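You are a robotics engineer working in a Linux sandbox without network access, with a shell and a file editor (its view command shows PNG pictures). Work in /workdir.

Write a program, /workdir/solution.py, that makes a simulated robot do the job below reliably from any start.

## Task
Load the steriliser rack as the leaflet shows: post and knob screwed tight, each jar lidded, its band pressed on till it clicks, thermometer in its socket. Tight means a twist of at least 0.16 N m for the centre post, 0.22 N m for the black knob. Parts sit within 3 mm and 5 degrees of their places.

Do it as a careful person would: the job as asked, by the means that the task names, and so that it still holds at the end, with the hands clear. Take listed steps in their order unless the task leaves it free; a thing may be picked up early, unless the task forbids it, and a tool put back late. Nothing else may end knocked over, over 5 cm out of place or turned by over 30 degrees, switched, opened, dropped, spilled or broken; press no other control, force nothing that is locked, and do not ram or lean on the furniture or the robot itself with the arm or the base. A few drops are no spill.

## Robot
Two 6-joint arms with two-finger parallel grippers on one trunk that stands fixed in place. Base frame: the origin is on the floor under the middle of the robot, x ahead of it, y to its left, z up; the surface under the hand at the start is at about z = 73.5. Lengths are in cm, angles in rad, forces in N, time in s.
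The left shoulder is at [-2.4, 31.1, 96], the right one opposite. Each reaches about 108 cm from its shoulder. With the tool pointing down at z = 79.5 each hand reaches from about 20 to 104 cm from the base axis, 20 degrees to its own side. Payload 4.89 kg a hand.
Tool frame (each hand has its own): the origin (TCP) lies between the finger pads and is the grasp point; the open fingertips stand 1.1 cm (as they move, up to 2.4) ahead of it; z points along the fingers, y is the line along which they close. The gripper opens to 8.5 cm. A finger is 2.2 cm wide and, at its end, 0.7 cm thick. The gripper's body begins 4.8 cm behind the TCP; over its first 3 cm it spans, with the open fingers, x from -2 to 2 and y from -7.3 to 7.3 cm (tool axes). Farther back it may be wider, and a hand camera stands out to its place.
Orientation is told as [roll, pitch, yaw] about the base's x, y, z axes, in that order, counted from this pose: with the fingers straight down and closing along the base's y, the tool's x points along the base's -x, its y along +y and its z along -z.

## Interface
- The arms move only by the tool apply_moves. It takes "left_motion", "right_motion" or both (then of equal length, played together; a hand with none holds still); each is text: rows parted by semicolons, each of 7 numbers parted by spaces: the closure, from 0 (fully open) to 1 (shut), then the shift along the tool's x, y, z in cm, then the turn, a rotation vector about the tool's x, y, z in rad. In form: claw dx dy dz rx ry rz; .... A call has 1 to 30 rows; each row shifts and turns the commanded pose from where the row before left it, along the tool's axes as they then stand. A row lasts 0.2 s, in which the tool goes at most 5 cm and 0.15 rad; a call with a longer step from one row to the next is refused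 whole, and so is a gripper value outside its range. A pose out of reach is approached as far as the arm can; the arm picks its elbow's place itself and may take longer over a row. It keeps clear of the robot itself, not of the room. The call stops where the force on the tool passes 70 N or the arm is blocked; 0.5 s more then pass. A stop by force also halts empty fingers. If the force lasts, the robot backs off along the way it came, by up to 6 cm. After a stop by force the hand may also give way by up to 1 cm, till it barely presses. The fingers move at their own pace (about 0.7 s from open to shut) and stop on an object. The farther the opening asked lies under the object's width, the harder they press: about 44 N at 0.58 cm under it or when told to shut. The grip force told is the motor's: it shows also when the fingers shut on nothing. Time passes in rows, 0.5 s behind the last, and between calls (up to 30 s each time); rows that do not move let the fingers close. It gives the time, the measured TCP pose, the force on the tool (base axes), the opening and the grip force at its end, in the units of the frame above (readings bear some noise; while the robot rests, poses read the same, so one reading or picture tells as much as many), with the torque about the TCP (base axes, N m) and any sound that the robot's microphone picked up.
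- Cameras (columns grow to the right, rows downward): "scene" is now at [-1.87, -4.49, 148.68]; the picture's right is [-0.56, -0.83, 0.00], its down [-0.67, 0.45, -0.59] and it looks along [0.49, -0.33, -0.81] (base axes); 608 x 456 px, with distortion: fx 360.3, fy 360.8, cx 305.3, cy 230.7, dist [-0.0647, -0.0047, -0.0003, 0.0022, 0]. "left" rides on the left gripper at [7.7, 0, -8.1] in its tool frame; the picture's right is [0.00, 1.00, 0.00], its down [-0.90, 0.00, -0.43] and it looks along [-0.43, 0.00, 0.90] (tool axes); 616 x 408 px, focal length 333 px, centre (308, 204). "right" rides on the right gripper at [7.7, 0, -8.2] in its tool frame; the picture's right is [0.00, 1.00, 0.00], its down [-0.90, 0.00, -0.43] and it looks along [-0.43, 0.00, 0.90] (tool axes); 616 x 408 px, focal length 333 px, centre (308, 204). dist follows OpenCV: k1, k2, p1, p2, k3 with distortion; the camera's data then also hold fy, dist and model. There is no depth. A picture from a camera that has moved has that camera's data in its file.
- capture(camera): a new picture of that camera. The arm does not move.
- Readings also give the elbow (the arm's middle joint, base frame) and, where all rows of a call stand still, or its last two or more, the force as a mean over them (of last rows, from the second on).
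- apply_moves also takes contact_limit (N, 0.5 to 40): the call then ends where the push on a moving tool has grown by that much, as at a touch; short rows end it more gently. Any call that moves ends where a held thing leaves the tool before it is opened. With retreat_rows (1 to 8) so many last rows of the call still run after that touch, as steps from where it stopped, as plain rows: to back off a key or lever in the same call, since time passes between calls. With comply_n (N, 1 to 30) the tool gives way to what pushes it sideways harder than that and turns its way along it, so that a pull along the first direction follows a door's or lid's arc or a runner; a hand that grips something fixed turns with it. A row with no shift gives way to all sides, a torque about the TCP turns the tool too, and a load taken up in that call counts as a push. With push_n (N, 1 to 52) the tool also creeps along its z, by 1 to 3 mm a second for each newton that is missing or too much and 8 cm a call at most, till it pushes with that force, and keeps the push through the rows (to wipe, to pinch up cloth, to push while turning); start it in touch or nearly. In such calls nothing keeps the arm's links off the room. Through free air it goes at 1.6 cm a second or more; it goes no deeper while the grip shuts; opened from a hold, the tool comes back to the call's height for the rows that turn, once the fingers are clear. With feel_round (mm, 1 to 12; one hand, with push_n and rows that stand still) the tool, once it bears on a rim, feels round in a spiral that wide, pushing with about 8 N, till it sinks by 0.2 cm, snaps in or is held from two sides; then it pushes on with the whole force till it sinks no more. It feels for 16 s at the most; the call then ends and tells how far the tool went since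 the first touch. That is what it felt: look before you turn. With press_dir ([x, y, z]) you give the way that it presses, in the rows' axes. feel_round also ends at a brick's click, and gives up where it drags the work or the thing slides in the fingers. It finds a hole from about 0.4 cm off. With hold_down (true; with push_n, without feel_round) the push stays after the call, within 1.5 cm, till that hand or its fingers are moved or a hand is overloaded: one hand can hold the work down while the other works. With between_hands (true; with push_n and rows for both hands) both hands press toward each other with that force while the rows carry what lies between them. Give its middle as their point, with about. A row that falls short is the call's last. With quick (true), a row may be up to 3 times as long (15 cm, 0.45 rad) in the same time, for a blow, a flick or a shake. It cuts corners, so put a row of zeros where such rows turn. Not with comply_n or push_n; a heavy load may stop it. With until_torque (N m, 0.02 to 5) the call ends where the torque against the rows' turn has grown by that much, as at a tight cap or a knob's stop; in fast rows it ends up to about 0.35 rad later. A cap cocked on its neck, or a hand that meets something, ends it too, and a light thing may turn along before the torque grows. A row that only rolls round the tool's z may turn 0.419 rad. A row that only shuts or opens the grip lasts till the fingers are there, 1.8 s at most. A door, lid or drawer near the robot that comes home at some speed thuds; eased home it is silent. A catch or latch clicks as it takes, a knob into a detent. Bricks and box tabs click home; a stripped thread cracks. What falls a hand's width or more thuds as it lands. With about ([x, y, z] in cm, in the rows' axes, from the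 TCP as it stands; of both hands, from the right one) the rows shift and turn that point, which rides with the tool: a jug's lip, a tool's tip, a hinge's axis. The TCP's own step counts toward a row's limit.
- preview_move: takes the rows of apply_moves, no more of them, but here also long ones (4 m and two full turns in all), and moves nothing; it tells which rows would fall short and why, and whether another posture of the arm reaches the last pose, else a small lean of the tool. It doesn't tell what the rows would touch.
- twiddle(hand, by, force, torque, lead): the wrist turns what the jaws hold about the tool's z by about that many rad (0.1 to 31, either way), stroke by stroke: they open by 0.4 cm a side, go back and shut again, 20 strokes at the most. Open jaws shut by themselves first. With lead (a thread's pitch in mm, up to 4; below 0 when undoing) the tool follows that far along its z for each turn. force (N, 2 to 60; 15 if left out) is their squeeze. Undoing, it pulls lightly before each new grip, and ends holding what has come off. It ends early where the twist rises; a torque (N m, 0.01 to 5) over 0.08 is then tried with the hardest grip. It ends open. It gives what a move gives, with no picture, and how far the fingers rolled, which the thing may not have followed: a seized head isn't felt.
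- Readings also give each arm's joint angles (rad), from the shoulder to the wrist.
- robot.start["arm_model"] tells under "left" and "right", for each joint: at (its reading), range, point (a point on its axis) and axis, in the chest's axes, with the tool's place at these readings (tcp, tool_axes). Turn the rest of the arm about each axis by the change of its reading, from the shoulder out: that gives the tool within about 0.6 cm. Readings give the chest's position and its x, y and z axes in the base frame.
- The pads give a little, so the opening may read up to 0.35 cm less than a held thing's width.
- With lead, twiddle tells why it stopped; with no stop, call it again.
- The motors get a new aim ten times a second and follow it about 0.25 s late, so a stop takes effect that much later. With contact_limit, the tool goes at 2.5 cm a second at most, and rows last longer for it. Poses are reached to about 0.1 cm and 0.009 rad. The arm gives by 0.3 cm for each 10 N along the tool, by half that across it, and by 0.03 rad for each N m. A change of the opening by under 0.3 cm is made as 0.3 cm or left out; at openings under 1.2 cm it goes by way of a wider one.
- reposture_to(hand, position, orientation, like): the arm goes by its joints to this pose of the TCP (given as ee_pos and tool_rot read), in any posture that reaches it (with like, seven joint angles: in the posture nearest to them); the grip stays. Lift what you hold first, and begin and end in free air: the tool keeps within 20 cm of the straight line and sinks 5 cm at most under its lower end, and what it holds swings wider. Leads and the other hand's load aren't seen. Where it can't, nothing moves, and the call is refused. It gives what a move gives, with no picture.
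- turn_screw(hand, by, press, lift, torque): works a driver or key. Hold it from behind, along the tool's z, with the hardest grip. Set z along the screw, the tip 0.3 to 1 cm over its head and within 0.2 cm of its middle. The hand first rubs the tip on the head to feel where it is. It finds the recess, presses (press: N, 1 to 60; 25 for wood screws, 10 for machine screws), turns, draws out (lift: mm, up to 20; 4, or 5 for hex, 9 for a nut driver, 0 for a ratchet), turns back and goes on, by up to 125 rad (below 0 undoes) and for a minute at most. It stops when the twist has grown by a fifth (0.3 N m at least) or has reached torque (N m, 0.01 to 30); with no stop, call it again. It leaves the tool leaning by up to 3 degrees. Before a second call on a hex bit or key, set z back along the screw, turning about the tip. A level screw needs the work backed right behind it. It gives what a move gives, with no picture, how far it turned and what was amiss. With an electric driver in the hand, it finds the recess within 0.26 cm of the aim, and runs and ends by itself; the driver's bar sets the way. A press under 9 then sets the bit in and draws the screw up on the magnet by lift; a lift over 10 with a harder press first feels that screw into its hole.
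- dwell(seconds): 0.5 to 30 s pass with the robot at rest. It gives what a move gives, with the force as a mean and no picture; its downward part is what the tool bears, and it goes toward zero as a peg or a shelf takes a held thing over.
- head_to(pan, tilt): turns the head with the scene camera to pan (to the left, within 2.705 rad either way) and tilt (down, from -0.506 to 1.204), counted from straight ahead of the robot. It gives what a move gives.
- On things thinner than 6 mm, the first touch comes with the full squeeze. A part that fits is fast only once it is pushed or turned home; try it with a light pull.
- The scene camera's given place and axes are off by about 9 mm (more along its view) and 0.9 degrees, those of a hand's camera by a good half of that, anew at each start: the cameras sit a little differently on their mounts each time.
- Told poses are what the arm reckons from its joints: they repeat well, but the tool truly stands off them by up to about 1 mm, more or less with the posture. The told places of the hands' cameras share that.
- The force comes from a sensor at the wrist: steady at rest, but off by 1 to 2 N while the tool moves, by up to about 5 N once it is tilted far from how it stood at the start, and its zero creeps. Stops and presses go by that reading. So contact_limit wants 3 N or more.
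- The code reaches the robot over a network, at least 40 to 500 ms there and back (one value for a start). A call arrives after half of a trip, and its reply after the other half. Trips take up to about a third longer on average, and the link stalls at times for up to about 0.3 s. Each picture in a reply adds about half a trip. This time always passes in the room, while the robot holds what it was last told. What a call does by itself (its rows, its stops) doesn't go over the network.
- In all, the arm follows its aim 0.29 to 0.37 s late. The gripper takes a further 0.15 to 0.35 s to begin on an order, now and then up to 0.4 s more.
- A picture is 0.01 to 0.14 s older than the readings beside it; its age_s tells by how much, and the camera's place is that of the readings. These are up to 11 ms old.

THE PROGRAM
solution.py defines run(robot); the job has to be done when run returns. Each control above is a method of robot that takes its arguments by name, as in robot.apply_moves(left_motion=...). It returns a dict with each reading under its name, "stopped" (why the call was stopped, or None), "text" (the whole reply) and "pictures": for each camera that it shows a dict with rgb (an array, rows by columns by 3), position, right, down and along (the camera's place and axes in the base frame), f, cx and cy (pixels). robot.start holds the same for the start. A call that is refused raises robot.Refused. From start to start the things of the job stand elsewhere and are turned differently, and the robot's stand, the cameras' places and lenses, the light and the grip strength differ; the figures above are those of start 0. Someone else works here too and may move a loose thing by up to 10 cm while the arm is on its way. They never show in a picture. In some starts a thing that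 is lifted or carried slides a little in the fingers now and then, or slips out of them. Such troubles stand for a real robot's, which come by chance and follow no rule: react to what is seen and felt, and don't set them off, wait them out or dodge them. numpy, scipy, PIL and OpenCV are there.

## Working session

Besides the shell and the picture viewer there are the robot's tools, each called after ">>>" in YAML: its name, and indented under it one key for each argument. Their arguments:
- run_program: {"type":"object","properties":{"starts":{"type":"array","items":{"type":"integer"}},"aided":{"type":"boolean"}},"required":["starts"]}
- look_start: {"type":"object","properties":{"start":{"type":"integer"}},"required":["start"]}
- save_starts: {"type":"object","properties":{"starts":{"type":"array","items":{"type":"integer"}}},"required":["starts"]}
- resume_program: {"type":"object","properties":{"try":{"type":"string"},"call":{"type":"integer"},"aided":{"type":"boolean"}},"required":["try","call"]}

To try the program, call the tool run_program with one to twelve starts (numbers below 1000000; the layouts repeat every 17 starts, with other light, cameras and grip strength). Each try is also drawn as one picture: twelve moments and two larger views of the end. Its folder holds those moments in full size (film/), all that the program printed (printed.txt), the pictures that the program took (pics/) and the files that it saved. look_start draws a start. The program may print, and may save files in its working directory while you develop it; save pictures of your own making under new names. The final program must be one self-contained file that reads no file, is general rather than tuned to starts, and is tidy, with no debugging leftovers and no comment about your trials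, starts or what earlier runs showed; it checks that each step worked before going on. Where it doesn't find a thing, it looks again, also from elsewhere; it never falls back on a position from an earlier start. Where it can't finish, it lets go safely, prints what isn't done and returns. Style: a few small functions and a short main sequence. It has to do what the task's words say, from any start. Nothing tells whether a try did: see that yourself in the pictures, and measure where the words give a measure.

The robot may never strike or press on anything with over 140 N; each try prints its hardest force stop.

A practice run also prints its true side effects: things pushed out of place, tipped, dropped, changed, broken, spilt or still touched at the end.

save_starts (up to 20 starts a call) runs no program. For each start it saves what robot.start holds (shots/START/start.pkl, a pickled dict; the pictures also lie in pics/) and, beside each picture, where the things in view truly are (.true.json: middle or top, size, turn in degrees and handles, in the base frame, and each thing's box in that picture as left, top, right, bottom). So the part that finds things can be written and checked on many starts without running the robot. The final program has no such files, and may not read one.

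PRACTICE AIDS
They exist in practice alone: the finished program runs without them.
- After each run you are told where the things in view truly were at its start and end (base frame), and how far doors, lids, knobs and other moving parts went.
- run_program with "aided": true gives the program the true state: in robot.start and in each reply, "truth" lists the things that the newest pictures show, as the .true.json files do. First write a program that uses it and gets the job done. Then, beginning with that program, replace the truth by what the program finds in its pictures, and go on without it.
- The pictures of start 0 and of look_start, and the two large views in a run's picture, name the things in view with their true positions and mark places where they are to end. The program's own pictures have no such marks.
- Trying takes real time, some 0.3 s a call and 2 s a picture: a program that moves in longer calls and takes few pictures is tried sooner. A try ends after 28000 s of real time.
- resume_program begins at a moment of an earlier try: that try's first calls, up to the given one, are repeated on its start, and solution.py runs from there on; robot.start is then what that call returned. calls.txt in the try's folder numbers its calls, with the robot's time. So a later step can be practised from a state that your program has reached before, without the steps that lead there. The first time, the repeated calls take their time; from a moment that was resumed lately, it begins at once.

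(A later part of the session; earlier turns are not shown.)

```bash
cd /workdir && cat dev/mk.py && for f in $(ls src/*.py | head -3); do echo "#### $f"; cat $f; done
```

```text
import glob,sys
src=''.join(open(f).read() for f in sorted(glob.glob('/workdir/src/*.py'))).rstrip()+'\n'
open('/workdir/main.py','w').write(src)
if len(sys.argv)>1:
    open('/workdir/solution.py','w').write(src+(''.join(open('/workdir/dev/%s.py'%h).read() for h in sys.argv[1:]) if sys.argv[1]!='final' else ''))
#### src/a_head.py
"""Load the steriliser rack as its leaflet shows, with the right arm and its hand camera.

Lengths are in cm. A pose is a 4 x 4 matrix. A part's own frame lies in the middle of its
foot, with z along its axis; the rack's x points from its socket to its stud.
"""
from dataclasses import dataclass, replace
from functools import cached_property, partial
from itertools import product

import cv2
import numpy as np
from numpy.linalg import inv, norm
from scipy.optimize import least_squares
from scipy.spatial.transform import Rotation

TABLE = 73.5
WORK_AREA = (16, 96, -120, 30)
ROUND = np.arange(0, 2 * np.pi, np.pi / 24)


class Mishap(Exception):
    """An attempt went wrong and can be made again."""


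class Unfinished(Exception):
    """A step could not be done."""


# ---------------------------------------------------------------- geometry

def frame(place=(0, 0, 0), yaw=0.0, pitch=0.0, roll=0.0):
    pose = np.eye(4)
    pose[:3, :3] = Rotation.from_euler('xyz', [roll, pitch, yaw]).as_matrix()
    pose[:3, 3] = place
    return pose


def nudges(steps):
    """Poses for rows of a shift and a rotation vector."""
    poses = np.tile(np.eye(4), (len(steps), 1, 1))
    poses[:, :3, :3] = Rotation.from_rotvec(steps[:, 3:]).as_matrix()
    poses[:, :3, 3] = steps[:, :3]
    return poses


def carry(pose, points):
    """Points of a pose's frame (or of a stack of poses) in the outer frame."""
    return points @ np.swapaxes(pose[..., :3, :3], -1, -2) + pose[..., None, :3, 3]


def circle(radius, height, count, start=0.0):
    angles = start + np.arange(count) * 2 * np.pi / count
    return np.c_[radius * np.cos(angles), radius * np.sin(angles), np.full(count, float(height))]


def lean(pose):
    return np.arccos(np.clip(pose[2, 2], -1, 1))


def heading(pose):
    return np.arctan2(-pose[0, 1], pose[1, 1])


def apart(a, b):
    """Level distance of two poses."""
    return norm(a[:2, 3] - b[:2, 3])


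def raised(pose, by):
    return frame((0, 0, by)) @ pose


#### src/b_models.py
# ---------------------------------------------------------------- the things

GREY, WHITE, WIRE, SPOT, BLACK, DARK, CHERRY, FILLING, PALE, GREEN, ORANGE, YELLOW, BRASS, BLUE = range(14)
ALL, NEAR, FAR, SIDES = (-1, 1), (0, 1), (-1, 0), (-0.09, 0.09)


def edge(colour, points, normals, depth=1.0, arc=ALL):
    """Edge points with `colour` for `depth` behind their normals, seen on `arc` of the part."""
    normals = np.broadcast_to(normals, points.shape)
    return np.c_[points, normals, np.tile([colour, depth, *arc], (len(points), 1))]


def rim(colour, radius, height, count=36, at=(0, 0, 0), **kw):
    """A circular edge; a negative radius has the colour outside."""
    return edge(colour, circle(abs(radius), height, count) + at, circle(np.sign(radius), 0, count), **kw)


def wall(colour, radius, heights):
    """The two outlines of a cylinder."""
    return np.vstack([rim(colour, radius, h, depth=radius, arc=SIDES) for h in heights])


def lip(colour, radius, height, way):
    """The outline of a cylinder's end, seen from the side."""
    return edge(colour, circle(radius, height, 24), circle(0.05, way, 24), 0.5, (0.75, 1))


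def line(colour, start, end, normal, count):
    return edge(colour, np.linspace(start, end, count), normal)


def rod(radius, low, high, at=(0, 0, 0)):
    """Points on a cylinder's side."""
    heights = np.linspace(low, high, 2 + int(high - low))
    return np.vstack([circle(radius, h, 6 + int(8 * radius)) for h in heights]) + at


def sheet(corner, one, other):
    """Points on a parallelogram."""
    one, other = (np.linspace((0, 0, 0), v, 2 + int(norm(v) / 1.2)) for v in (one, other))
    return (corner + one[:, None] + other).reshape(-1, 3)


@dataclass(eq=False)
class Kind:
    name: str
    edges: list           # what the camera matches
    body: list            # surface points, for keeping clear
    sure: float           # the match from which on it counts as seen
    count: int = 1
    yaws: tuple = (0.0,)  # the turns in which it looks different
    rest: tuple = (0, 0)  # height and pitch of its frame as it lies about
    upright: 'Kind' = None  # what it is, if this is a fallen form
    cue: 'Kind' = None    # the piece of it that a scan of the table goes by

    def __post_init__(self):
        self.edges, self.body = np.vstack(self.edges), np.vstack(self.body)

    def half(self):
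        """The frame halfway up its axis."""
        return frame((0, 0, self.body[:, 2].max() / 2))


POCKETS = circle(6.62, 1.2, 5)
RINGS = circle(6.57, 0, 5)
SOCKET = np.array([-9.3, 0, 1.2])
HOLES = np.vstack([circle(2.8, 1.2, 10, np.pi / 10), circle(9.7, 1.2, 40)])

PLATE = Kind('rack', [rim(GREY, 10.4, 1.15, 60)], [rod(10.4, 0, 3.4)], 0.4)
SLEEVE = Kind('socket', [rim(YELLOW, 0.8, 4.4, 24, SOCKET, depth=0.2)], [rod(0.8, 0, 4.5, SOCKET)], 0.2)
RACK = Kind('rack', [PLATE.edges, SLEEVE.edges, *(rim(SPOT, 0.2, 0, 3, at, depth=0.2) for at in HOLES)],
            [PLATE.body, SLEEVE.body], 0.18)
SHOULDER = Kind('post', [rim(GREY, 1.27, 6.9, depth=0.4)], [rod(1.3, 0, 7.2)], 0.25)
POST = Kind('post', [SHOULDER.edges, rim(GREY, 0.42, 12.3, 12, depth=0.4), wall(GREY, 0.42, (11, 11.5, 12))],
            [SHOULDER.body, rod(0.45, 7, 12.4)], 0.25, rest=(1.2, 0), cue=SHOULDER)
JAR = Kind('jar', [rim(CHERRY, 2.15, 6.1, arc=(-1, -0.6)), rim(CHERRY, 1.95, 7.4, arc=(-0.1, 1))],
           [rod(2.9, 0, 5.8), rod(2.45, 6, 7.4)], 0.25, 5)
LID = Kind('lid', [rim(GREEN, 1.87, 0.79)], [rod(2.45, 0, 1.2), rod(0.9, 1, 3.1)], 0.25, 5)
BAND = Kind('band', [rim(YELLOW, -1.76, 1.6, 48, depth=0.4), rim(YELLOW, 2.75, 1.41, 16, depth=0.4)],
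            [rod(2.9, 0, 1.6)], 0.3, 5)
STAR = Kind('star', [rim(BLUE, r, 0.28, 14, at, depth=0.4) for r in (-1.23, 2.22) for at in RINGS],
            [rod(1.25, 0, 2.6), *(rod(2.2, 0, 0.5, at) for at in RINGS)], 0.3,
            yaws=np.arange(0, 2 * np.pi / 5, 0.1))
KNOB = Kind('knob', [rim(BLACK, 1.58, 1.76, arc=FAR), rim(BLACK, 1.52, 0, arc=NEAR), wall(BLACK, 1.58, (0.4, 1, 1.6))],
            [rod(1.7, 0, 2.3)], 0.3)
THERMOMETER = Kind('thermometer', [wall(WIRE, 0.25, np.linspace(1, 11, 11)), lip(WIRE, 0.03, 0.1, -1),
                                   wall(GREY, 1.75, (12.3, 13)), lip(GREY, 1.8, 11.95, -1), lip(GREY, 1.8, 13.4, 1)],
                   [rod(0.25, 0, 12), rod(1.8, 11.95, 13.4)], 0.35,
                   yaws=np.arange(0, 2 * np.pi, 0.08), rest=(0.25, 1.445))
DIAL = Kind('thermometer', [rim(WHITE, 1.7, 13.4)], [THERMOMETER.body], 0.3)
BLOCK = Kind('block', [line(DARK, (-7, y, 0.6), (7, y, 0.6), (0, np.sign(y), 0), 10) for y in (-2.6, 2.6)]
             + [line(DARK, (x, -2, 0.6), (x, 2, 0.6), (np.sign(x), 0, 0), 4) for x in (-7.5, 7.5)]
             + [rim(SPOT, 0.45, 6, 12, (5.2, 0, 0), depth=0.45)],
             [sheet((-7.5, -2.6, 1.2), (15, 0, 0), (0, 5.2, 0)), rod(1.15, 1, 6, (5.2, 0, 0))], 0.15,
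             yaws=np.arange(0, 2 * np.pi, 0.1))
EASEL = Kind('easel', [line(WHITE, (0, -20, 0.2), (0, 20, 0.2), (-1, 0, 0), 20)]
             + [line(WHITE, (0.6, y, 0.2), (2, y, 0.2), (0, np.sign(y), 0), 4) for y in (-21, 21)],
             [sheet((0, -21, 0), (4, 0, 7), (0, 42, 0)), sheet((4, -21, 7), (0, 0, 19.5), (0, 42, 0)),
              *(sheet((0.8, y, 0), (3.2, 0, 15), (0, 0.2, 0)) for y in (-12.7, 12.5))],
             0.5, 2, np.arange(-0.3, 0.31, 0.03))


def fallen(kind, edges, sure, rest):
    """A way in which a part may lie after a fall."""
    yaws = np.arange(0, 2 * np.pi, 0.2) if np.sin(rest[1]) > 0.1 else (0.0,)
    return Kind(kind.name, edges, [kind.body], sure, kind.count, yaws, rest, kind)


JAR_DOWN = fallen(JAR, [wall(FILLING, 2.55, (0.8, 2, 3, 4, 5)), wall(FILLING, 2.1, (6.1, 6.5)),
                        lip(FILLING, 2.5, 0.4, -1), lip(PALE, 2.1, 6.8, -1), lip(PALE, 2.4, 7.4, 1)],
                  0.3, (2.9, np.pi / 2))
LID_DOWN = fallen(LID, [rim(GREEN, 1.7, 0.3), rim(ORANGE, 2.4, 0.42, depth=0.3)], 0.3, (2.8, 2.4))
BAND_OVER = fallen(BAND, [rim(BRASS, -1.76, 1.45, 48, depth=0.4), rim(BRASS, 2.85, 0, 24, depth=0.2)],
                   0.3, (1.6, np.pi))
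POST_OFF = replace(POST, rest=(0, 0), upright=POST)
POST_DOWN = fallen(POST, [wall(GREY, 0.9, (0.5, 2, 3.5, 5, 6.5)), lip(GREY, 1, 0, -1),
                          wall(WIRE, 0.35, (8.5, 10, 11, 12)), lip(WIRE, 0.3, 12.4, 1)], 0.48, (1.27, np.pi / 2))
FALLEN = (JAR_DOWN, LID_DOWN, BAND_OVER, POST_OFF, POST_DOWN)


@dataclass(eq=False)
class Thing:
    kind: Kind
    pose: np.ndarray
    propped: bool = False

    def points(self):
        return carry(self.pose, self.kind.body)

    def middle(self):
        return self.points().mean(0)[:2]


def fingertip(width):
    """How far the fingertips stand ahead of the TCP."""
    return np.sqrt(5.7 ** 2 - (width / 2 - 0.6) ** 2) - 3.27


def finger_boxes(width):
    """Corners (low, high) of pad, holder and linkage of both fingers, in the tool's frame."""
    y, tip = width / 2, fingertip(width)
    one = np.array([[(-1.1, y, tip - 3.8), (1.1, y + 0.7, tip)],
                    [(-0.9, y, tip - 3.8), (0.9, y + 1.35, tip - 0.5)],
                    [(-1.7, y - 0.2, -5.5), (1.7, y + 3.3, tip - 3.7)]])
    return np.vstack([one, np.sort(one * [1, -1, 1], axis=1)])


def hand_boxes(width):
    """The fingers, then gripper body, camera and wrist."""
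    span = min(7.3, width / 2 + 4.6)
    return np.vstack([finger_boxes(width), [[(-2, -span, -9), (2, span, -4.8)],
                                            [(-3.8, -4.2, -19), (3.8, 4.2, -8)],
                                            [(3, -1.8, -12), (9.6, 1.8, -6.2)],
                                            [(-5.5, -5.5, -34), (5.5, 5.5, -19)]]])


#### src/c_vision.py
# ---------------------------------------------------------------- seeing

CAMERA = np.array([7.68, 0, -8.15])


def soft(value):
    return 0.5 + 0.5 * np.tanh(value)


def colour_masks(rgb):
    """How much each pixel is of each colour, with the table's wood as the reference."""
    image = cv2.GaussianBlur(rgb.astype(np.float32), (0, 0), 0.6) + 6
    r, g, b = cv2.split(image)
    wood = (g > 0.45 * r) & (g < 0.78 * r) & (b > 0.3 * g) & (b < 0.85 * g) & (r > 60)
    if wood.mean() > 0.05:
        r, g, b = cv2.split(image / np.median(image[wood], axis=0) * np.float32([166, 112, 70]))
    grey = soft((b - 0.67 * r) / 20) * soft((1.5 * r - b) / 25) * soft((r - 80) / 22) * soft((r - g + 25) / 12)
    ridge = cv2.morphologyEx(np.log(b), cv2.MORPH_TOPHAT, np.ones((13, 13)))
    pit = cv2.morphologyEx(np.log(g), cv2.MORPH_BLACKHAT, np.ones((13, 13)))
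    return {GREY: grey,
            WHITE: grey * soft((g - 135) / 28),
            WIRE: grey * soft((ridge - 0.3) / 0.2),
            SPOT: soft((pit - 0.3) / 0.25),
            BLACK: soft((30 - abs(r - b)) / 18) * soft((120 - r) / 50),
            DARK: soft((125 - r) / 35),
            CHERRY: soft((r + b - 2 * g - 38) / 20) * soft((r - b) / 15),
            FILLING: soft(np.maximum((0.59 - g / r) / 0.05, (b / g - 0.78) / 0.1)),
            PALE: soft((g / r - 0.76) / 0.06),
            GREEN: soft((g - r + 5) / 30) * soft((g - b + 5) / 15),
            ORANGE: soft((r - g - 95) / 25 + (r - 180) / 12),
            YELLOW: soft((g - b - 70) / 28) * soft((g - 0.62 * r) / 18),
            BRASS: soft(((g - b) / r - 0.36) / 0.08 + (g - b - 50) / 40),
            BLUE: soft((b - r - 5) / 45) * soft((b - g - 5) / 20)}


class View:
    """One picture of the hand camera; `offset` and `mount` correct the camera's told pose."""

    def __init__(self, picture, tool, width, offset, mount):
        self.picture, self.tool, self.width = picture, tool, width
        self.told = frame(picture['position'])
        self.told[:3, :3] = np.transpose([picture[axis] for axis in ('right', 'down', 'along')])
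        self.pose = offset @ self.told @ mount
        f, cx, cy = picture['f'], picture['cx'] - 0.5, picture['cy'] - 0.5
        self.lens = np.array([[f, 0, cx], [0, f, cy], [0, 0, 1]])

    def pixels(self, points, pose=None):
        seen = carry(inv(self.pose if pose is None else pose), points) @ self.lens.T
        return seen[..., :2] / np.maximum(seen[..., 2:], 0.5)

    @cached_property
    def masks(self):
        """The colour masks, unknown (nan) where the fingers are."""
        hidden = np.zeros(self.picture['rgb'].shape[:2], np.uint8)
        for low, high in finger_boxes(self.width):
            corners = np.stack(np.meshgrid(*zip(low - 0.08, high + 0.08)), -1).reshape(-1, 3)
            cv2.fillConvexPoly(hidden, cv2.convexHull(self.pixels(carry(self.tool, corners)).astype(np.int32)), 1)
        masks = colour_masks(self.picture['rgb'])
        return {colour: np.where(hidden, np.float32('nan'), mask) for colour, mask in masks.items()}

    def sample(self, colour, points):
        pixels = self.pixels(points).astype(np.float32)
        return cv2.remap(self.masks[colour], pixels, None, cv2.INTER_LINEAR, borderValue=np.nan)

    def sample_grid(self, colour, corner, size, step):
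        """A colour on a level grid of points."""
        project = self.lens @ inv(self.pose)[:3]
        return cv2.warpPerspective(self.masks[colour], np.c_[project[:, :2] * step, project @ [*corner, 1]], size,
                                   flags=cv2.INTER_LINEAR | cv2.WARP_INVERSE_MAP, borderValue=np.nan)


def probes(kind, pose, eye, margin):
    """Per colour, the points just inside and just outside the edges that show from `eye`."""
    toward = carry(inv(pose), eye[None])[0]
    facing = kind.edges[:, 3:5] @ toward[:2] / norm(kind.edges[:, 3:5], axis=1) / max(norm(toward[:2]), 1e-3)
    facing *= np.where(kind.edges[:, 5] * (toward[2] - kind.edges[:, 2]) > 0, -1, 1)
    edges = kind.edges[(facing >= kind.edges[:, 8] - 1e-6) & (facing <= kind.edges[:, 9] + 1e-6)]
    for colour in np.unique(edges[:, 6]):
        own = edges[edges[:, 6] == colour]
        yield int(colour), own[:, :3] - own[:, 3:6] * np.minimum(margin, own[:, 7:8]), own[:, :3] + own[:, 3:6] * margin


def match(views, kind, poses, margin):
    """For each pose, the mean colour contrast across the kind's edges."""
    total, seen, wanted = np.zeros((3, len(poses)))
    for view in views:
        for colour, inside, outside in probes(kind, poses[0], view.pose[:3, 3], margin):
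            contrast = view.sample(colour, carry(poses, inside)) - view.sample(colour, carry(poses, outside))
            total += np.nansum(contrast, 1)
            seen += np.isfinite(contrast).sum(1)
            wanted += len(inside) / len(views)
    return total / np.maximum(seen, 0.5 * wanted)


def fit(views, kind, pose, spread, about=None):
    """Best pose near `pose`, and its match. `spread` is the doubt in the axes of `about`."""
    about = pose if about is None else about
    random = np.random.default_rng(0)
    mean, cov = np.zeros(6), np.diag(np.square(spread))
    least = cov / max(spread[:3]) ** 2 / 4
    for margin in np.geomspace(np.clip(max(spread[:3]), 0.2, 0.4), 0.07, 12):
        steps = random.multivariate_normal(mean, cov + least * margin ** 2, 500)
        steps[0] = mean
        scores = match(views, kind, about @ nudges(steps) @ inv(about) @ pose, margin)
        best = steps[np.argsort(scores)[-40:]]
        mean, cov = best.mean(0), 1.2 * np.cov(best.T) + 0.1 * cov
    pose = about @ nudges(mean[None]) @ inv(about) @ pose
    return pose[0], match(views, kind, pose, 0.2)[0]


def match_grid(views, kind, pose, size, step):
    """The match of a kind at each shift of a pose on a level grid."""
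    total, seen, wanted = np.zeros(size[::-1], np.float32), 0, 0
    for colour, inside, outside in probes(kind, pose, pose[:3, 3] + [0, 0, 1], 0.45):
        inside, outside = (carry(pose, points[::1 + len(points) // 30]) for points in (inside, outside))
        wanted += len(inside)
        for view, (a, b) in product(views, zip(inside, outside)):
            contrast = view.sample_grid(colour, a, size, step) - view.sample_grid(colour, b, size, step)
            known = np.isfinite(contrast)
            total += np.where(known, contrast, 0)
            seen += known.astype(np.float32)
    return total / np.maximum(seen, wanted * min(len(views), 1.5))


def scan(views, kind, step=0.5):
    """The likeliest poses of a kind on the table with their matches, best first."""
    near, far, right, left = WORK_AREA
    size = int((far - near) / step), int((left - right) / step)
    poses = [frame((near, right, TABLE + kind.rest[0]), yaw, kind.rest[1]) for yaw in kind.yaws]
    maps = [match_grid(views, kind.cue or kind, pose, size, step) for pose in poses]
    score, turn = np.max(maps, 0), np.argmax(maps, 0)
    peaks = np.argwhere(score == cv2.dilate(score, np.ones((13, 13))))
    peaks = peaks[np.argsort(-score[tuple(peaks.T)])[:40]]
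    return [(frame((x * step, y * step, 0)) @ poses[turn[y, x]], score[y, x]) for y, x in peaks]


def turned_to_socket(views, plate):
    """The rack's pose, given roughly that of its round plate."""
    plate, _ = fit(views, PLATE, plate, (0.8, 0.8, 0, 0, 0, 0))
    turns = np.array([plate @ frame(yaw=yaw) for yaw in np.arange(0, 2 * np.pi, 0.02)])
    return turns[match(views, SLEEVE, turns, 0.4).argmax()]


def hole_pixels(view, rack):
    """The rack's holes that show in a view, and their pixels."""
    dark = np.nan_to_num(view.masks[SPOT])
    count, labels, stats, _ = cv2.connectedComponentsWithStats((dark > 0.4).astype(np.uint8))
    expected = view.pixels(carry(rack, HOLES))
    for label in range(1, count):
        wide, high, area = stats[label, 2:]
        if area >= 6 and max(wide, high) < 12 and area > 0.55 * wide * high:
            spot = labels == label
            middle = np.average(np.argwhere(spot)[:, ::-1], axis=0, weights=dark[spot] - 0.35)
            gaps = norm(expected - middle, axis=1)
            if gaps.min() < 4:
                yield [*HOLES[gaps.argmin()], *middle]


def calibrate(views, rack):
    """The camera's corrections and the rack's pose, from the rack's holes in several views."""
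    rough = [fit([view], RACK, rack, (0.7, 0.7, 0.4, 0, 0, 0.03))[0] for view in views]
    found = [np.reshape(list(hole_pixels(view, pose)), (-1, 5)) for view, pose in zip(views, rough)]

    def solved(x):
        return nudges(x[None, :6])[0], rack @ frame(x[6:9], x[9])

    def misses(x):
        mount, pose = solved(x)
        gaps = [view.pixels(carry(pose, holes[:, :3]), view.told @ mount) - holes[:, 3:]
                for view, holes in zip(views, found)]
        return np.r_[np.vstack(gaps).ravel(), x[:3] * 0.5]

    result = least_squares(misses, np.zeros(10), loss='soft_l1', f_scale=0.3)
    if sum(len(holes) > 12 for holes in found) < 4 or np.median(abs(result.fun)) > 0.5:
        return None
    offset = frame(np.mean([(view.tool @ frame(CAMERA) - view.told)[:3, 3] for view in views], axis=0))
    mount, pose = solved(result.x)
    return (offset, mount), offset @ pose
```

```bash
cd /workdir && for f in src/d_hand.py src/e_scene.py src/f_plan.py; do echo "#### $f"; cat $f; done
```

```text
#### src/d_hand.py
# ---------------------------------------------------------------- moving

FULL_WIDTH = 8.53
ARM_AXIS = np.array([6.0, -42.0])


def tool_pose(place, yaw=0.0, pitch=0.0, roll=0.0):
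    return frame(place, yaw, pitch, roll) @ np.diag([-1.0, 1, -1, 1])


def pitch_of(tool):
    return np.arctan2(tool[2, 0], -tool[2, 2])


def camera_over(x, y, distance, yaw=0.0, pitch=0.44):
    """The tool pose from which the camera looks at a point of the table; by default straight down."""
    return tool_pose((x, y, TABLE), yaw, pitch) @ frame(distance * np.array([0.43, 0, -0.9]) - CAMERA)


def wrist(tool):
    """The right arm's bearing at a tool pose, and points along its wrist's links."""
    middle = tool[:3, 3] - 24.2 * tool[:3, 2]
    x, y = middle[:2] - ARM_AXIS
    bearing = np.arctan2(y, x) - np.arcsin(min(13.4 / np.hypot(x, y), 1))
    side = np.array([-np.sin(bearing), np.cos(bearing), 0])
    back = np.cross(side, tool[:3, 2])
    joint = middle + 10 * back / norm(back)
    return bearing, np.array([(middle + joint) / 2, joint, joint - 6.5 * side, joint - 13 * side])


def twist(tool):
    """How far the hand is turned from the middle of its range."""
    return (heading(tool) - wrist(tool)[0] + np.pi) % (2 * np.pi) - np.pi


def swing(start, goal):
    """Poses from start to goal that turn the way the wrist's range allows."""
    yaws = [wrist(pose)[0] + twist(pose) for pose in (start, goal)]
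    pitches = [pitch_of(pose) for pose in (start, goal)]
    shares = np.linspace(0, 1, 2 + int(abs(yaws[1] - yaws[0]) / 1.2))[1:-1]
    return [tool_pose((start + share * (goal - start))[:3, 3], *(np.interp(share, (0, 1), a) for a in (yaws, pitches)))
            for share in shares] + [goal]


class Hand:
    """One arm with its gripper and camera. Every move is reckoned from the measured pose."""

    def __init__(self, robot, side):
        self.robot, self.side = robot, side
        self.corrections = np.eye(4), np.eye(4)
        self.closure, self.load, self.clicked = 0.0, None, False
        self.read(robot.start)

    def read(self, reply):
        roll, pitch, yaw = reply[f'{self.side}_tool_rot']
        self.pose = tool_pose(reply[f'{self.side}_ee_pos'], yaw, pitch, roll)
        self.width, self.squeeze = reply[f'{self.side}_width'], reply[f'{self.side}_grasp_force']
        self.torque = np.array(reply[f'{self.side}_torque'])
        self.stopped, self.text = reply.get('stopped'), reply.get('text', '')
        self.clicked = self.clicked or 'snap' in self.text or 'click' in self.text

    def rows(self, goals, step=4.8, turn=0.145):
        rows = []
        for start, goal in zip([self.pose, *goals], goals):
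            change = inv(start) @ goal
            spin = Rotation.from_matrix(change[:3, :3]).as_rotvec()
            count = 1 + int(max(norm(change[:3, 3]) / step, norm(spin) / turn))
            shift, spin = change[:3, 3] / count, spin / count
            rows += [[*Rotation.from_rotvec(-spin * i).apply(shift), *spin] for i in range(count)]
        return rows

    def motion(self, rows):
        return {f'{self.side}_motion': '; '.join(' '.join(f'{v:.5f}' for v in (self.closure, *row)) for row in rows)}

    def play(self, rows, **options):
        for first in range(0, len(rows), 30):
            self.read(self.robot.apply_moves(**self.motion(rows[first:first + 30]), **options))
            if self.stopped:
                return False
        return True

    def reaches(self, goals):
        try:
            return 'every row is in reach' in self.robot.preview_move(**self.motion(self.rows(goals, 100, 1.5)))['text']
        except self.robot.Refused:
            return False

    def move(self, *goals):
        """Moves through free air; true if it got there."""
        return self.play(self.rows(goals)) and norm((self.pose - goals[-1])[:3, 3]) < 1

    def feel(self, goal, force=8, step=0.5):
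        """Moves slowly and stops at a touch; true if there was none."""
        return self.play(self.rows([goal], step), contact_limit=force)

    def trim(self, goal):
        for _ in range(3):
            if norm((self.pose - goal)[:3, 3]) > 0.06 or norm((self.pose - goal)[:3, :3]) > 0.01:
                self.feel(goal)

    def push(self, force, **options):
        self.play([[0] * 6] * 8, push_n=force, **options)

    def twiddle(self, torque):
        """Screws on what is between the fingers; true once it takes the torque."""
        self.read(self.robot.twiddle(hand=self.side, by=28, lead=1.25, torque=torque, force=25))
        return 'rose to the torque' in self.text

    def open(self, width):
        self.closure = float(np.clip(1 - width / FULL_WIDTH, 0, 1))
        self.play([[0] * 6])

    def holds(self):
        """Whether the load is in the fingers; a doubtful reading is taken again."""
        if self.squeeze < 20 or self.stopped:
            self.play([[0] * 6] * 3)
        return self.squeeze > 5 and abs(self.width - self.load.grip.width) < 0.4

    def look(self):
        picture = self.robot.capture(camera=self.side)['pictures'][self.side]
        return View(picture, self.pose, self.width, *self.corrections)


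#### src/e_scene.py
# ---------------------------------------------------------------- the table

CLEAR = 16.0
HIGH = TABLE + 29.5
PARTS = (STAR, JAR, LID, BAND, POST, KNOB, THERMOMETER)


class Scene:
    """What is known to be on the table. Loaded parts are kept in the rack's frame."""

    def __init__(self):
        self.rack = None
        self.fixed, self.loose, self.loaded = [], [], []
        self.surveys, self.wanted = 0, None

    def points(self, without=None):
        racked = [Thing(RACK, self.rack), *(Thing(part.kind, self.rack @ part.pose) for part in self.loaded)]
        return np.vstack([thing.points() for thing in racked + self.fixed + self.loose if thing is not without])

    def front(self):
        """The x up to which the easels leave the table free."""
        return min([thing.pose[0, 3] for thing in self.fixed if thing.kind is EASEL], default=WORK_AREA[1] - 10)

    def inland(self, x, y):
        """How far a place lies, at the least, from the table's near edge and its ends."""
        return min(x - self.front() + 48, 54 - abs(y - self.rack[1, 3]))

    def has_room(self, thing):
        middle = thing.middle()
        gaps = [norm(other.middle() - middle) for other in self.loose if other.kind is not THERMOMETER]
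        if thing.kind in FALLEN:
            gaps += [norm(other.points()[:, :2] - middle, axis=1).min() + 1 for other in self.loose]
        return (middle[0] < self.front() + 3 and norm(middle - self.rack[:2, 3]) > 10.4
                and self.inland(*middle) > (0 if thing.kind in FALLEN else -16)
                and (thing.kind is THERMOMETER or min(gaps, default=9) > 2.2))

    def of(self, kind):
        return [thing for thing in self.loose if thing.kind is kind]

    def fallen(self, kind):
        return [thing for thing in self.loose if thing.kind.upright is kind]

    def racked(self, kind):
        return [part for part in self.loaded if part.kind is kind]


def route(hand, scene, goal, hanging=2.5):
    """Up, across the free middle of the table, and on to a pose above the goal."""
    level = max(TABLE + CLEAR + hanging, goal[2, 3])
    up, over = raised(hand.pose, max(level - hand.pose[2, 3], 0)), raised(goal, level - goal[2, 3])
    start, end = (frame((np.clip(pose[0, 3], 42, scene.front() - 9) - pose[0, 3], 0, 0)) @ pose for pose in (up, over))
    return [up, start, *swing(start, end), over]


def overview(hand, spots, distance):
    """Pictures from above everything, as straight down as the arm's reach allows."""
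    views = []
    for x, y in spots:
        up = raised(hand.pose, max(HIGH - hand.pose[2, 3], 0))
        paths = [[up, *swing(up, camera_over(x, y, distance, 0, pitch))] for pitch in (0.44, 0.3, 0.15, 0)]
        hand.move(*next(filter(hand.reaches, paths), paths[-1]))
        views.append(hand.look())
    return views


def table_views(hand, scene):
    """Pictures of the whole table, from other places each time."""
    dx, dy = [(0, 0), (-5, 10), (4, -10)][scene.surveys % 3]
    scene.surveys += 1
    return overview(hand, np.add([(46, -88), (46, -48), (46, -8), (72, -8), (72, -48), (72, -88)], (dx, dy)), 50)


def best(pairs):
    return max(pairs, key=lambda pair: pair[1])


def measure_rolled(views, thing, doubt):
    """Fits a jar or post that lies on its side, flat or with one end propped up."""
    kind, half = thing.kind, thing.kind.half()
    middle = frame((*(thing.pose @ half)[:2, 3], TABLE + kind.rest[0]), heading(thing.pose))
    starts = [middle @ frame(yaw=yaw, pitch=np.pi / 2) @ inv(half) for yaw in ROUND[::6]]
    flat, score = best(fit(views, kind, start, (doubt, doubt, 0, 0, 0, 0.2), middle) for start in starts)
    free, better = fit(views, kind, flat, (doubt, doubt, doubt, 0.1, 0.2, 0), flat @ half)
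    if better > score + 0.08 and (free @ half)[2, 3] > middle[2, 3]:
        return Thing(kind, free, True), better
    return Thing(kind, flat), score


def measure(views, thing, doubt):
    """Fits a thing as it lies. Of a propped knob only the line of its lean can be told."""
    kind, pose, half = thing.kind, thing.pose, thing.kind.half()
    if kind in (JAR_DOWN, POST_DOWN):
        return measure_rolled(views, thing, doubt)
    if kind in (KNOB, THERMOMETER):
        ways = (1, 1, 1, 0.4, 0.4, 0) if kind is KNOB else (1, 1, 1.5, 0.1, 0.15, 0)
        free, score = fit(views, kind, pose, doubt * np.array(ways), pose @ half)
        middle, yaw = (free @ half)[:3, 3], np.arctan2(free[1, 2], free[0, 2])
        if middle[2] > TABLE + 1.5 and lean(free) > 0.3:
            return Thing(kind, frame(middle, yaw, 0 if kind is KNOB else lean(free)) @ inv(half), True), score
        pose = frame(middle, yaw, kind.rest[1]) @ inv(half)
        pose[2, 3] = TABLE + kind.rest[0] + 1.2 * (middle[2] > TABLE + 1.8)
    spread = doubt, doubt, 0, 0, 0, 0.1 * doubt * (len(kind.yaws) > 1)
    pose, score = fit(views, kind, pose, spread, frame((pose @ half)[:3, 3]))
    return Thing(kind, pose), score


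def sightings(views, scene, forms, count):
    """(thing, match) at the likeliest places of each form, best first."""
    found = []
    for form in forms:
        likely = [Thing(form, pose) for pose, _ in scan(views, form)]
        found += [measure(views, thing, 0.6) for thing in list(filter(scene.has_room, likely))[:count]]
    return sorted(found, key=lambda pair: -pair[1])


def find_kind(views, scene, kind, forms, spare):
    missing = kind.count - len(scene.racked(kind))
    scene.loose = [thing for thing in scene.loose if thing.kind is not kind]
    for thing, score in sightings(views, scene, forms, missing + spare) if missing else []:
        if score > thing.kind.sure and len(scene.of(kind) + scene.fallen(kind)) < missing and scene.has_room(thing):
            scene.loose.append(thing)


def find_parts(views, scene):
    """Finds the parts that are not yet loaded. The kind in work is sought with more care, as one may have fallen."""
    scene.loose = []
    for kind in PARTS:
        find_kind(views, scene, kind, [kind], 3)
    if scene.wanted:
        forms = [form for form in (*PARTS, *FALLEN) if scene.wanted in (form, form.upright)]
        find_kind(views, scene, scene.wanted, forms, 6)


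def find_easels(views, scene):
    for pose, score in scan(views, EASEL):
        if score > EASEL.sure and all(apart(pose, other.pose) > 40 for other in scene.fixed):
            scene.fixed.append(Thing(EASEL, pose))


def find_block(views, scene, post):
    """The wooden block that the post stands on."""
    turns = np.array([post.pose @ frame(yaw=yaw) @ frame((5.2, 0, -1.2)) for yaw in BLOCK.yaws])
    scene.fixed = [thing for thing in scene.fixed if thing.kind is not BLOCK]
    scene.fixed.append(Thing(BLOCK, turns[match(views, BLOCK, turns, 0.25).argmax()]))


def rack_views(hand, plate):
    """Close pictures of the rack, with the hand turned and leant in different ways."""
    views = []
    for dx, dy, yaw, pitch in [(-3, -9, -1.5, 0.1), (-6, 0, -1.4, 0.44), (0, 9, 0, 0),
                               (0, -9, 0, 0.44), (-6, 0, 1.4, 0.44), (-3, 9, 1.5, 0.1)]:
        hand.move(*swing(hand.pose, camera_over(plate[0, 3] + dx, plate[1, 3] + dy, 35, yaw, pitch)))
        views.append(hand.look())
    return views


def first_survey(hand, scene):
    """Finds the rack, calibrates the camera on it, and finds all other things."""
    for _ in range(3):
        views = table_views(hand, scene)
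        plate, score = scan(views, PLATE)[0]
        close = rack_views(hand, plate) if score > PLATE.sure / 2 else []
        solved = close and calibrate(close + views, turned_to_socket(close, plate))
        if solved:
            hand.corrections, scene.rack = solved
            close, views = ([View(view.picture, view.tool, view.width, *hand.corrections) for view in group]
                            for group in (close, views))
            if abs(heading(inv(scene.rack) @ turned_to_socket(close, scene.rack))) < 0.08:
                find_easels(views, scene)
                return find_parts(views, scene)
    raise Unfinished('the rack was not found')


def find_rack(views, scene):
    rack, score = fit(views, RACK, scene.rack, (0.3, 0.3, 0, 0, 0, 0.02))
    if score < RACK.sure:
        plate = frame((*scan(views, PLATE)[0][0][:2, 3], scene.rack[2, 3]))
        rack, score = fit(views, RACK, turned_to_socket(views, plate), (0.3, 0.3, 0, 0, 0, 0.02))
    if score > RACK.sure and abs(carry(rack, HOLES) - carry(scene.rack, HOLES)).max() > 0.1:
        scene.rack = rack
    return score > RACK.sure


def survey(hand, scene):
    views = table_views(hand, scene)
    find_rack(views, scene)
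    find_parts(views, scene)


#### src/f_plan.py
# ---------------------------------------------------------------- choosing a grip

FIFTHS = np.arange(5) * 2 * np.pi / 5
LEANS = (0, 0.3, -0.3)


@dataclass
class Grip:
    height: float           # where on the part's axis
    width: float
    reach: float            # how far the fingertips pass that place
    pitches: tuple = LEANS
    turns: tuple = tuple(ROUND)
    ledge: float = 0        # the height of the part under the fingertips

    @property
    def opening(self):
        return self.width + 1.3


def grasps(thing, grip, pitch):
    """Tool poses that take a thing with the fingers closing level, clear of what it lies on."""
    spot = (thing.pose @ frame((0, 0, grip.height)))[:3, 3]
    floor = thing.points()[:, 2].min() + grip.ledge
    spot[2] = max(spot[2], floor + 0.25 + grip.reach * np.cos(pitch) + 1.1 * abs(np.sin(pitch)))
    back = frame((0, 0, grip.reach - fingertip(grip.width)))
    return [tool_pose(spot, heading(thing.pose) + turn, pitch) @ back for turn in grip.turns]


def gaps(tool, width, points):
    """How near each piece of the hand and wrist comes to the points."""
    boxes = hand_boxes(width)[:, None].astype(np.float32)
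    beyond = abs(carry(inv(tool), points).astype(np.float32) - boxes.mean(2)) - np.ptp(boxes, axis=2) / 2
    hand = norm(np.maximum(beyond, 0), axis=2) + np.minimum(beyond.max(2), 0)
    links = norm(points - wrist(tool)[1][:, None], axis=2) - 5.5
    return np.vstack([hand, links]).min(1)


def ranked(tools, width, points):
    """(cost, least gap, pose) of the tool poses that suit the arm, best first."""
    spot = tools[0][:3, 3]
    wanted = norm(points[:, :2] - spot[:2], axis=1) < 12 + 2 * np.maximum(points[:, 2] - spot[2], 0)
    points = np.vstack([points[wanted & (points[:, 2] > spot[2] - 5)], [spot - 50]])
    rated = []
    for tool in tools:
        if abs(twist(tool)) < 2.97 and norm(wrist(tool)[1][1, :2] - ARM_AXIS) > 21.5:
            near = gaps(tool, width, points)
            cost = np.exp(-np.maximum(near, -1.5) / 0.4).sum() + 0.03 * abs(twist(tool)) + 0.6 * abs(tool[2, 0])
            rated.append((cost, near.min(), tool))
    return sorted(rated, key=lambda option: option[0])


def placings(target, held, turns):
    return [target @ frame(yaw=turn) @ inv(held) for turn in turns]


def first_in_reach(hand, scene, options):
    """The first of the ranked options whose tool pose the arm can get to."""
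    for option in options[:25]:
        if hand.reaches([*route(hand, scene, raised(option[2], 7)), option[2]]):
            return option
    return None


def choose(hand, scene, things, grips, target=None, turns=ROUND):
    """(cost, least gap, tool pose, thing, grip) of the freest way to take one of the things to a target."""
    options, placing = [], {}
    for thing in things:
        others = scene.points(without=thing)
        for rank, grip in enumerate(grips):
            for pitch in grip.pitches:
                picks = ranked(grasps(thing, grip, pitch), grip.opening, others)
                if picks and target is not None and pitch not in placing:
                    places = ranked(placings(target, inv(picks[0][2]) @ thing.pose, turns), grip.opening, others)
                    placing[pitch] = places[0][0] if places else 99
                extra = placing.get(pitch, 0) + 0.3 * rank
                options += [(cost + extra, gap, tool, thing, grip) for cost, gap, tool in picks[:12:2]]
    return first_in_reach(hand, scene, sorted(options, key=lambda option: option[0]))
```

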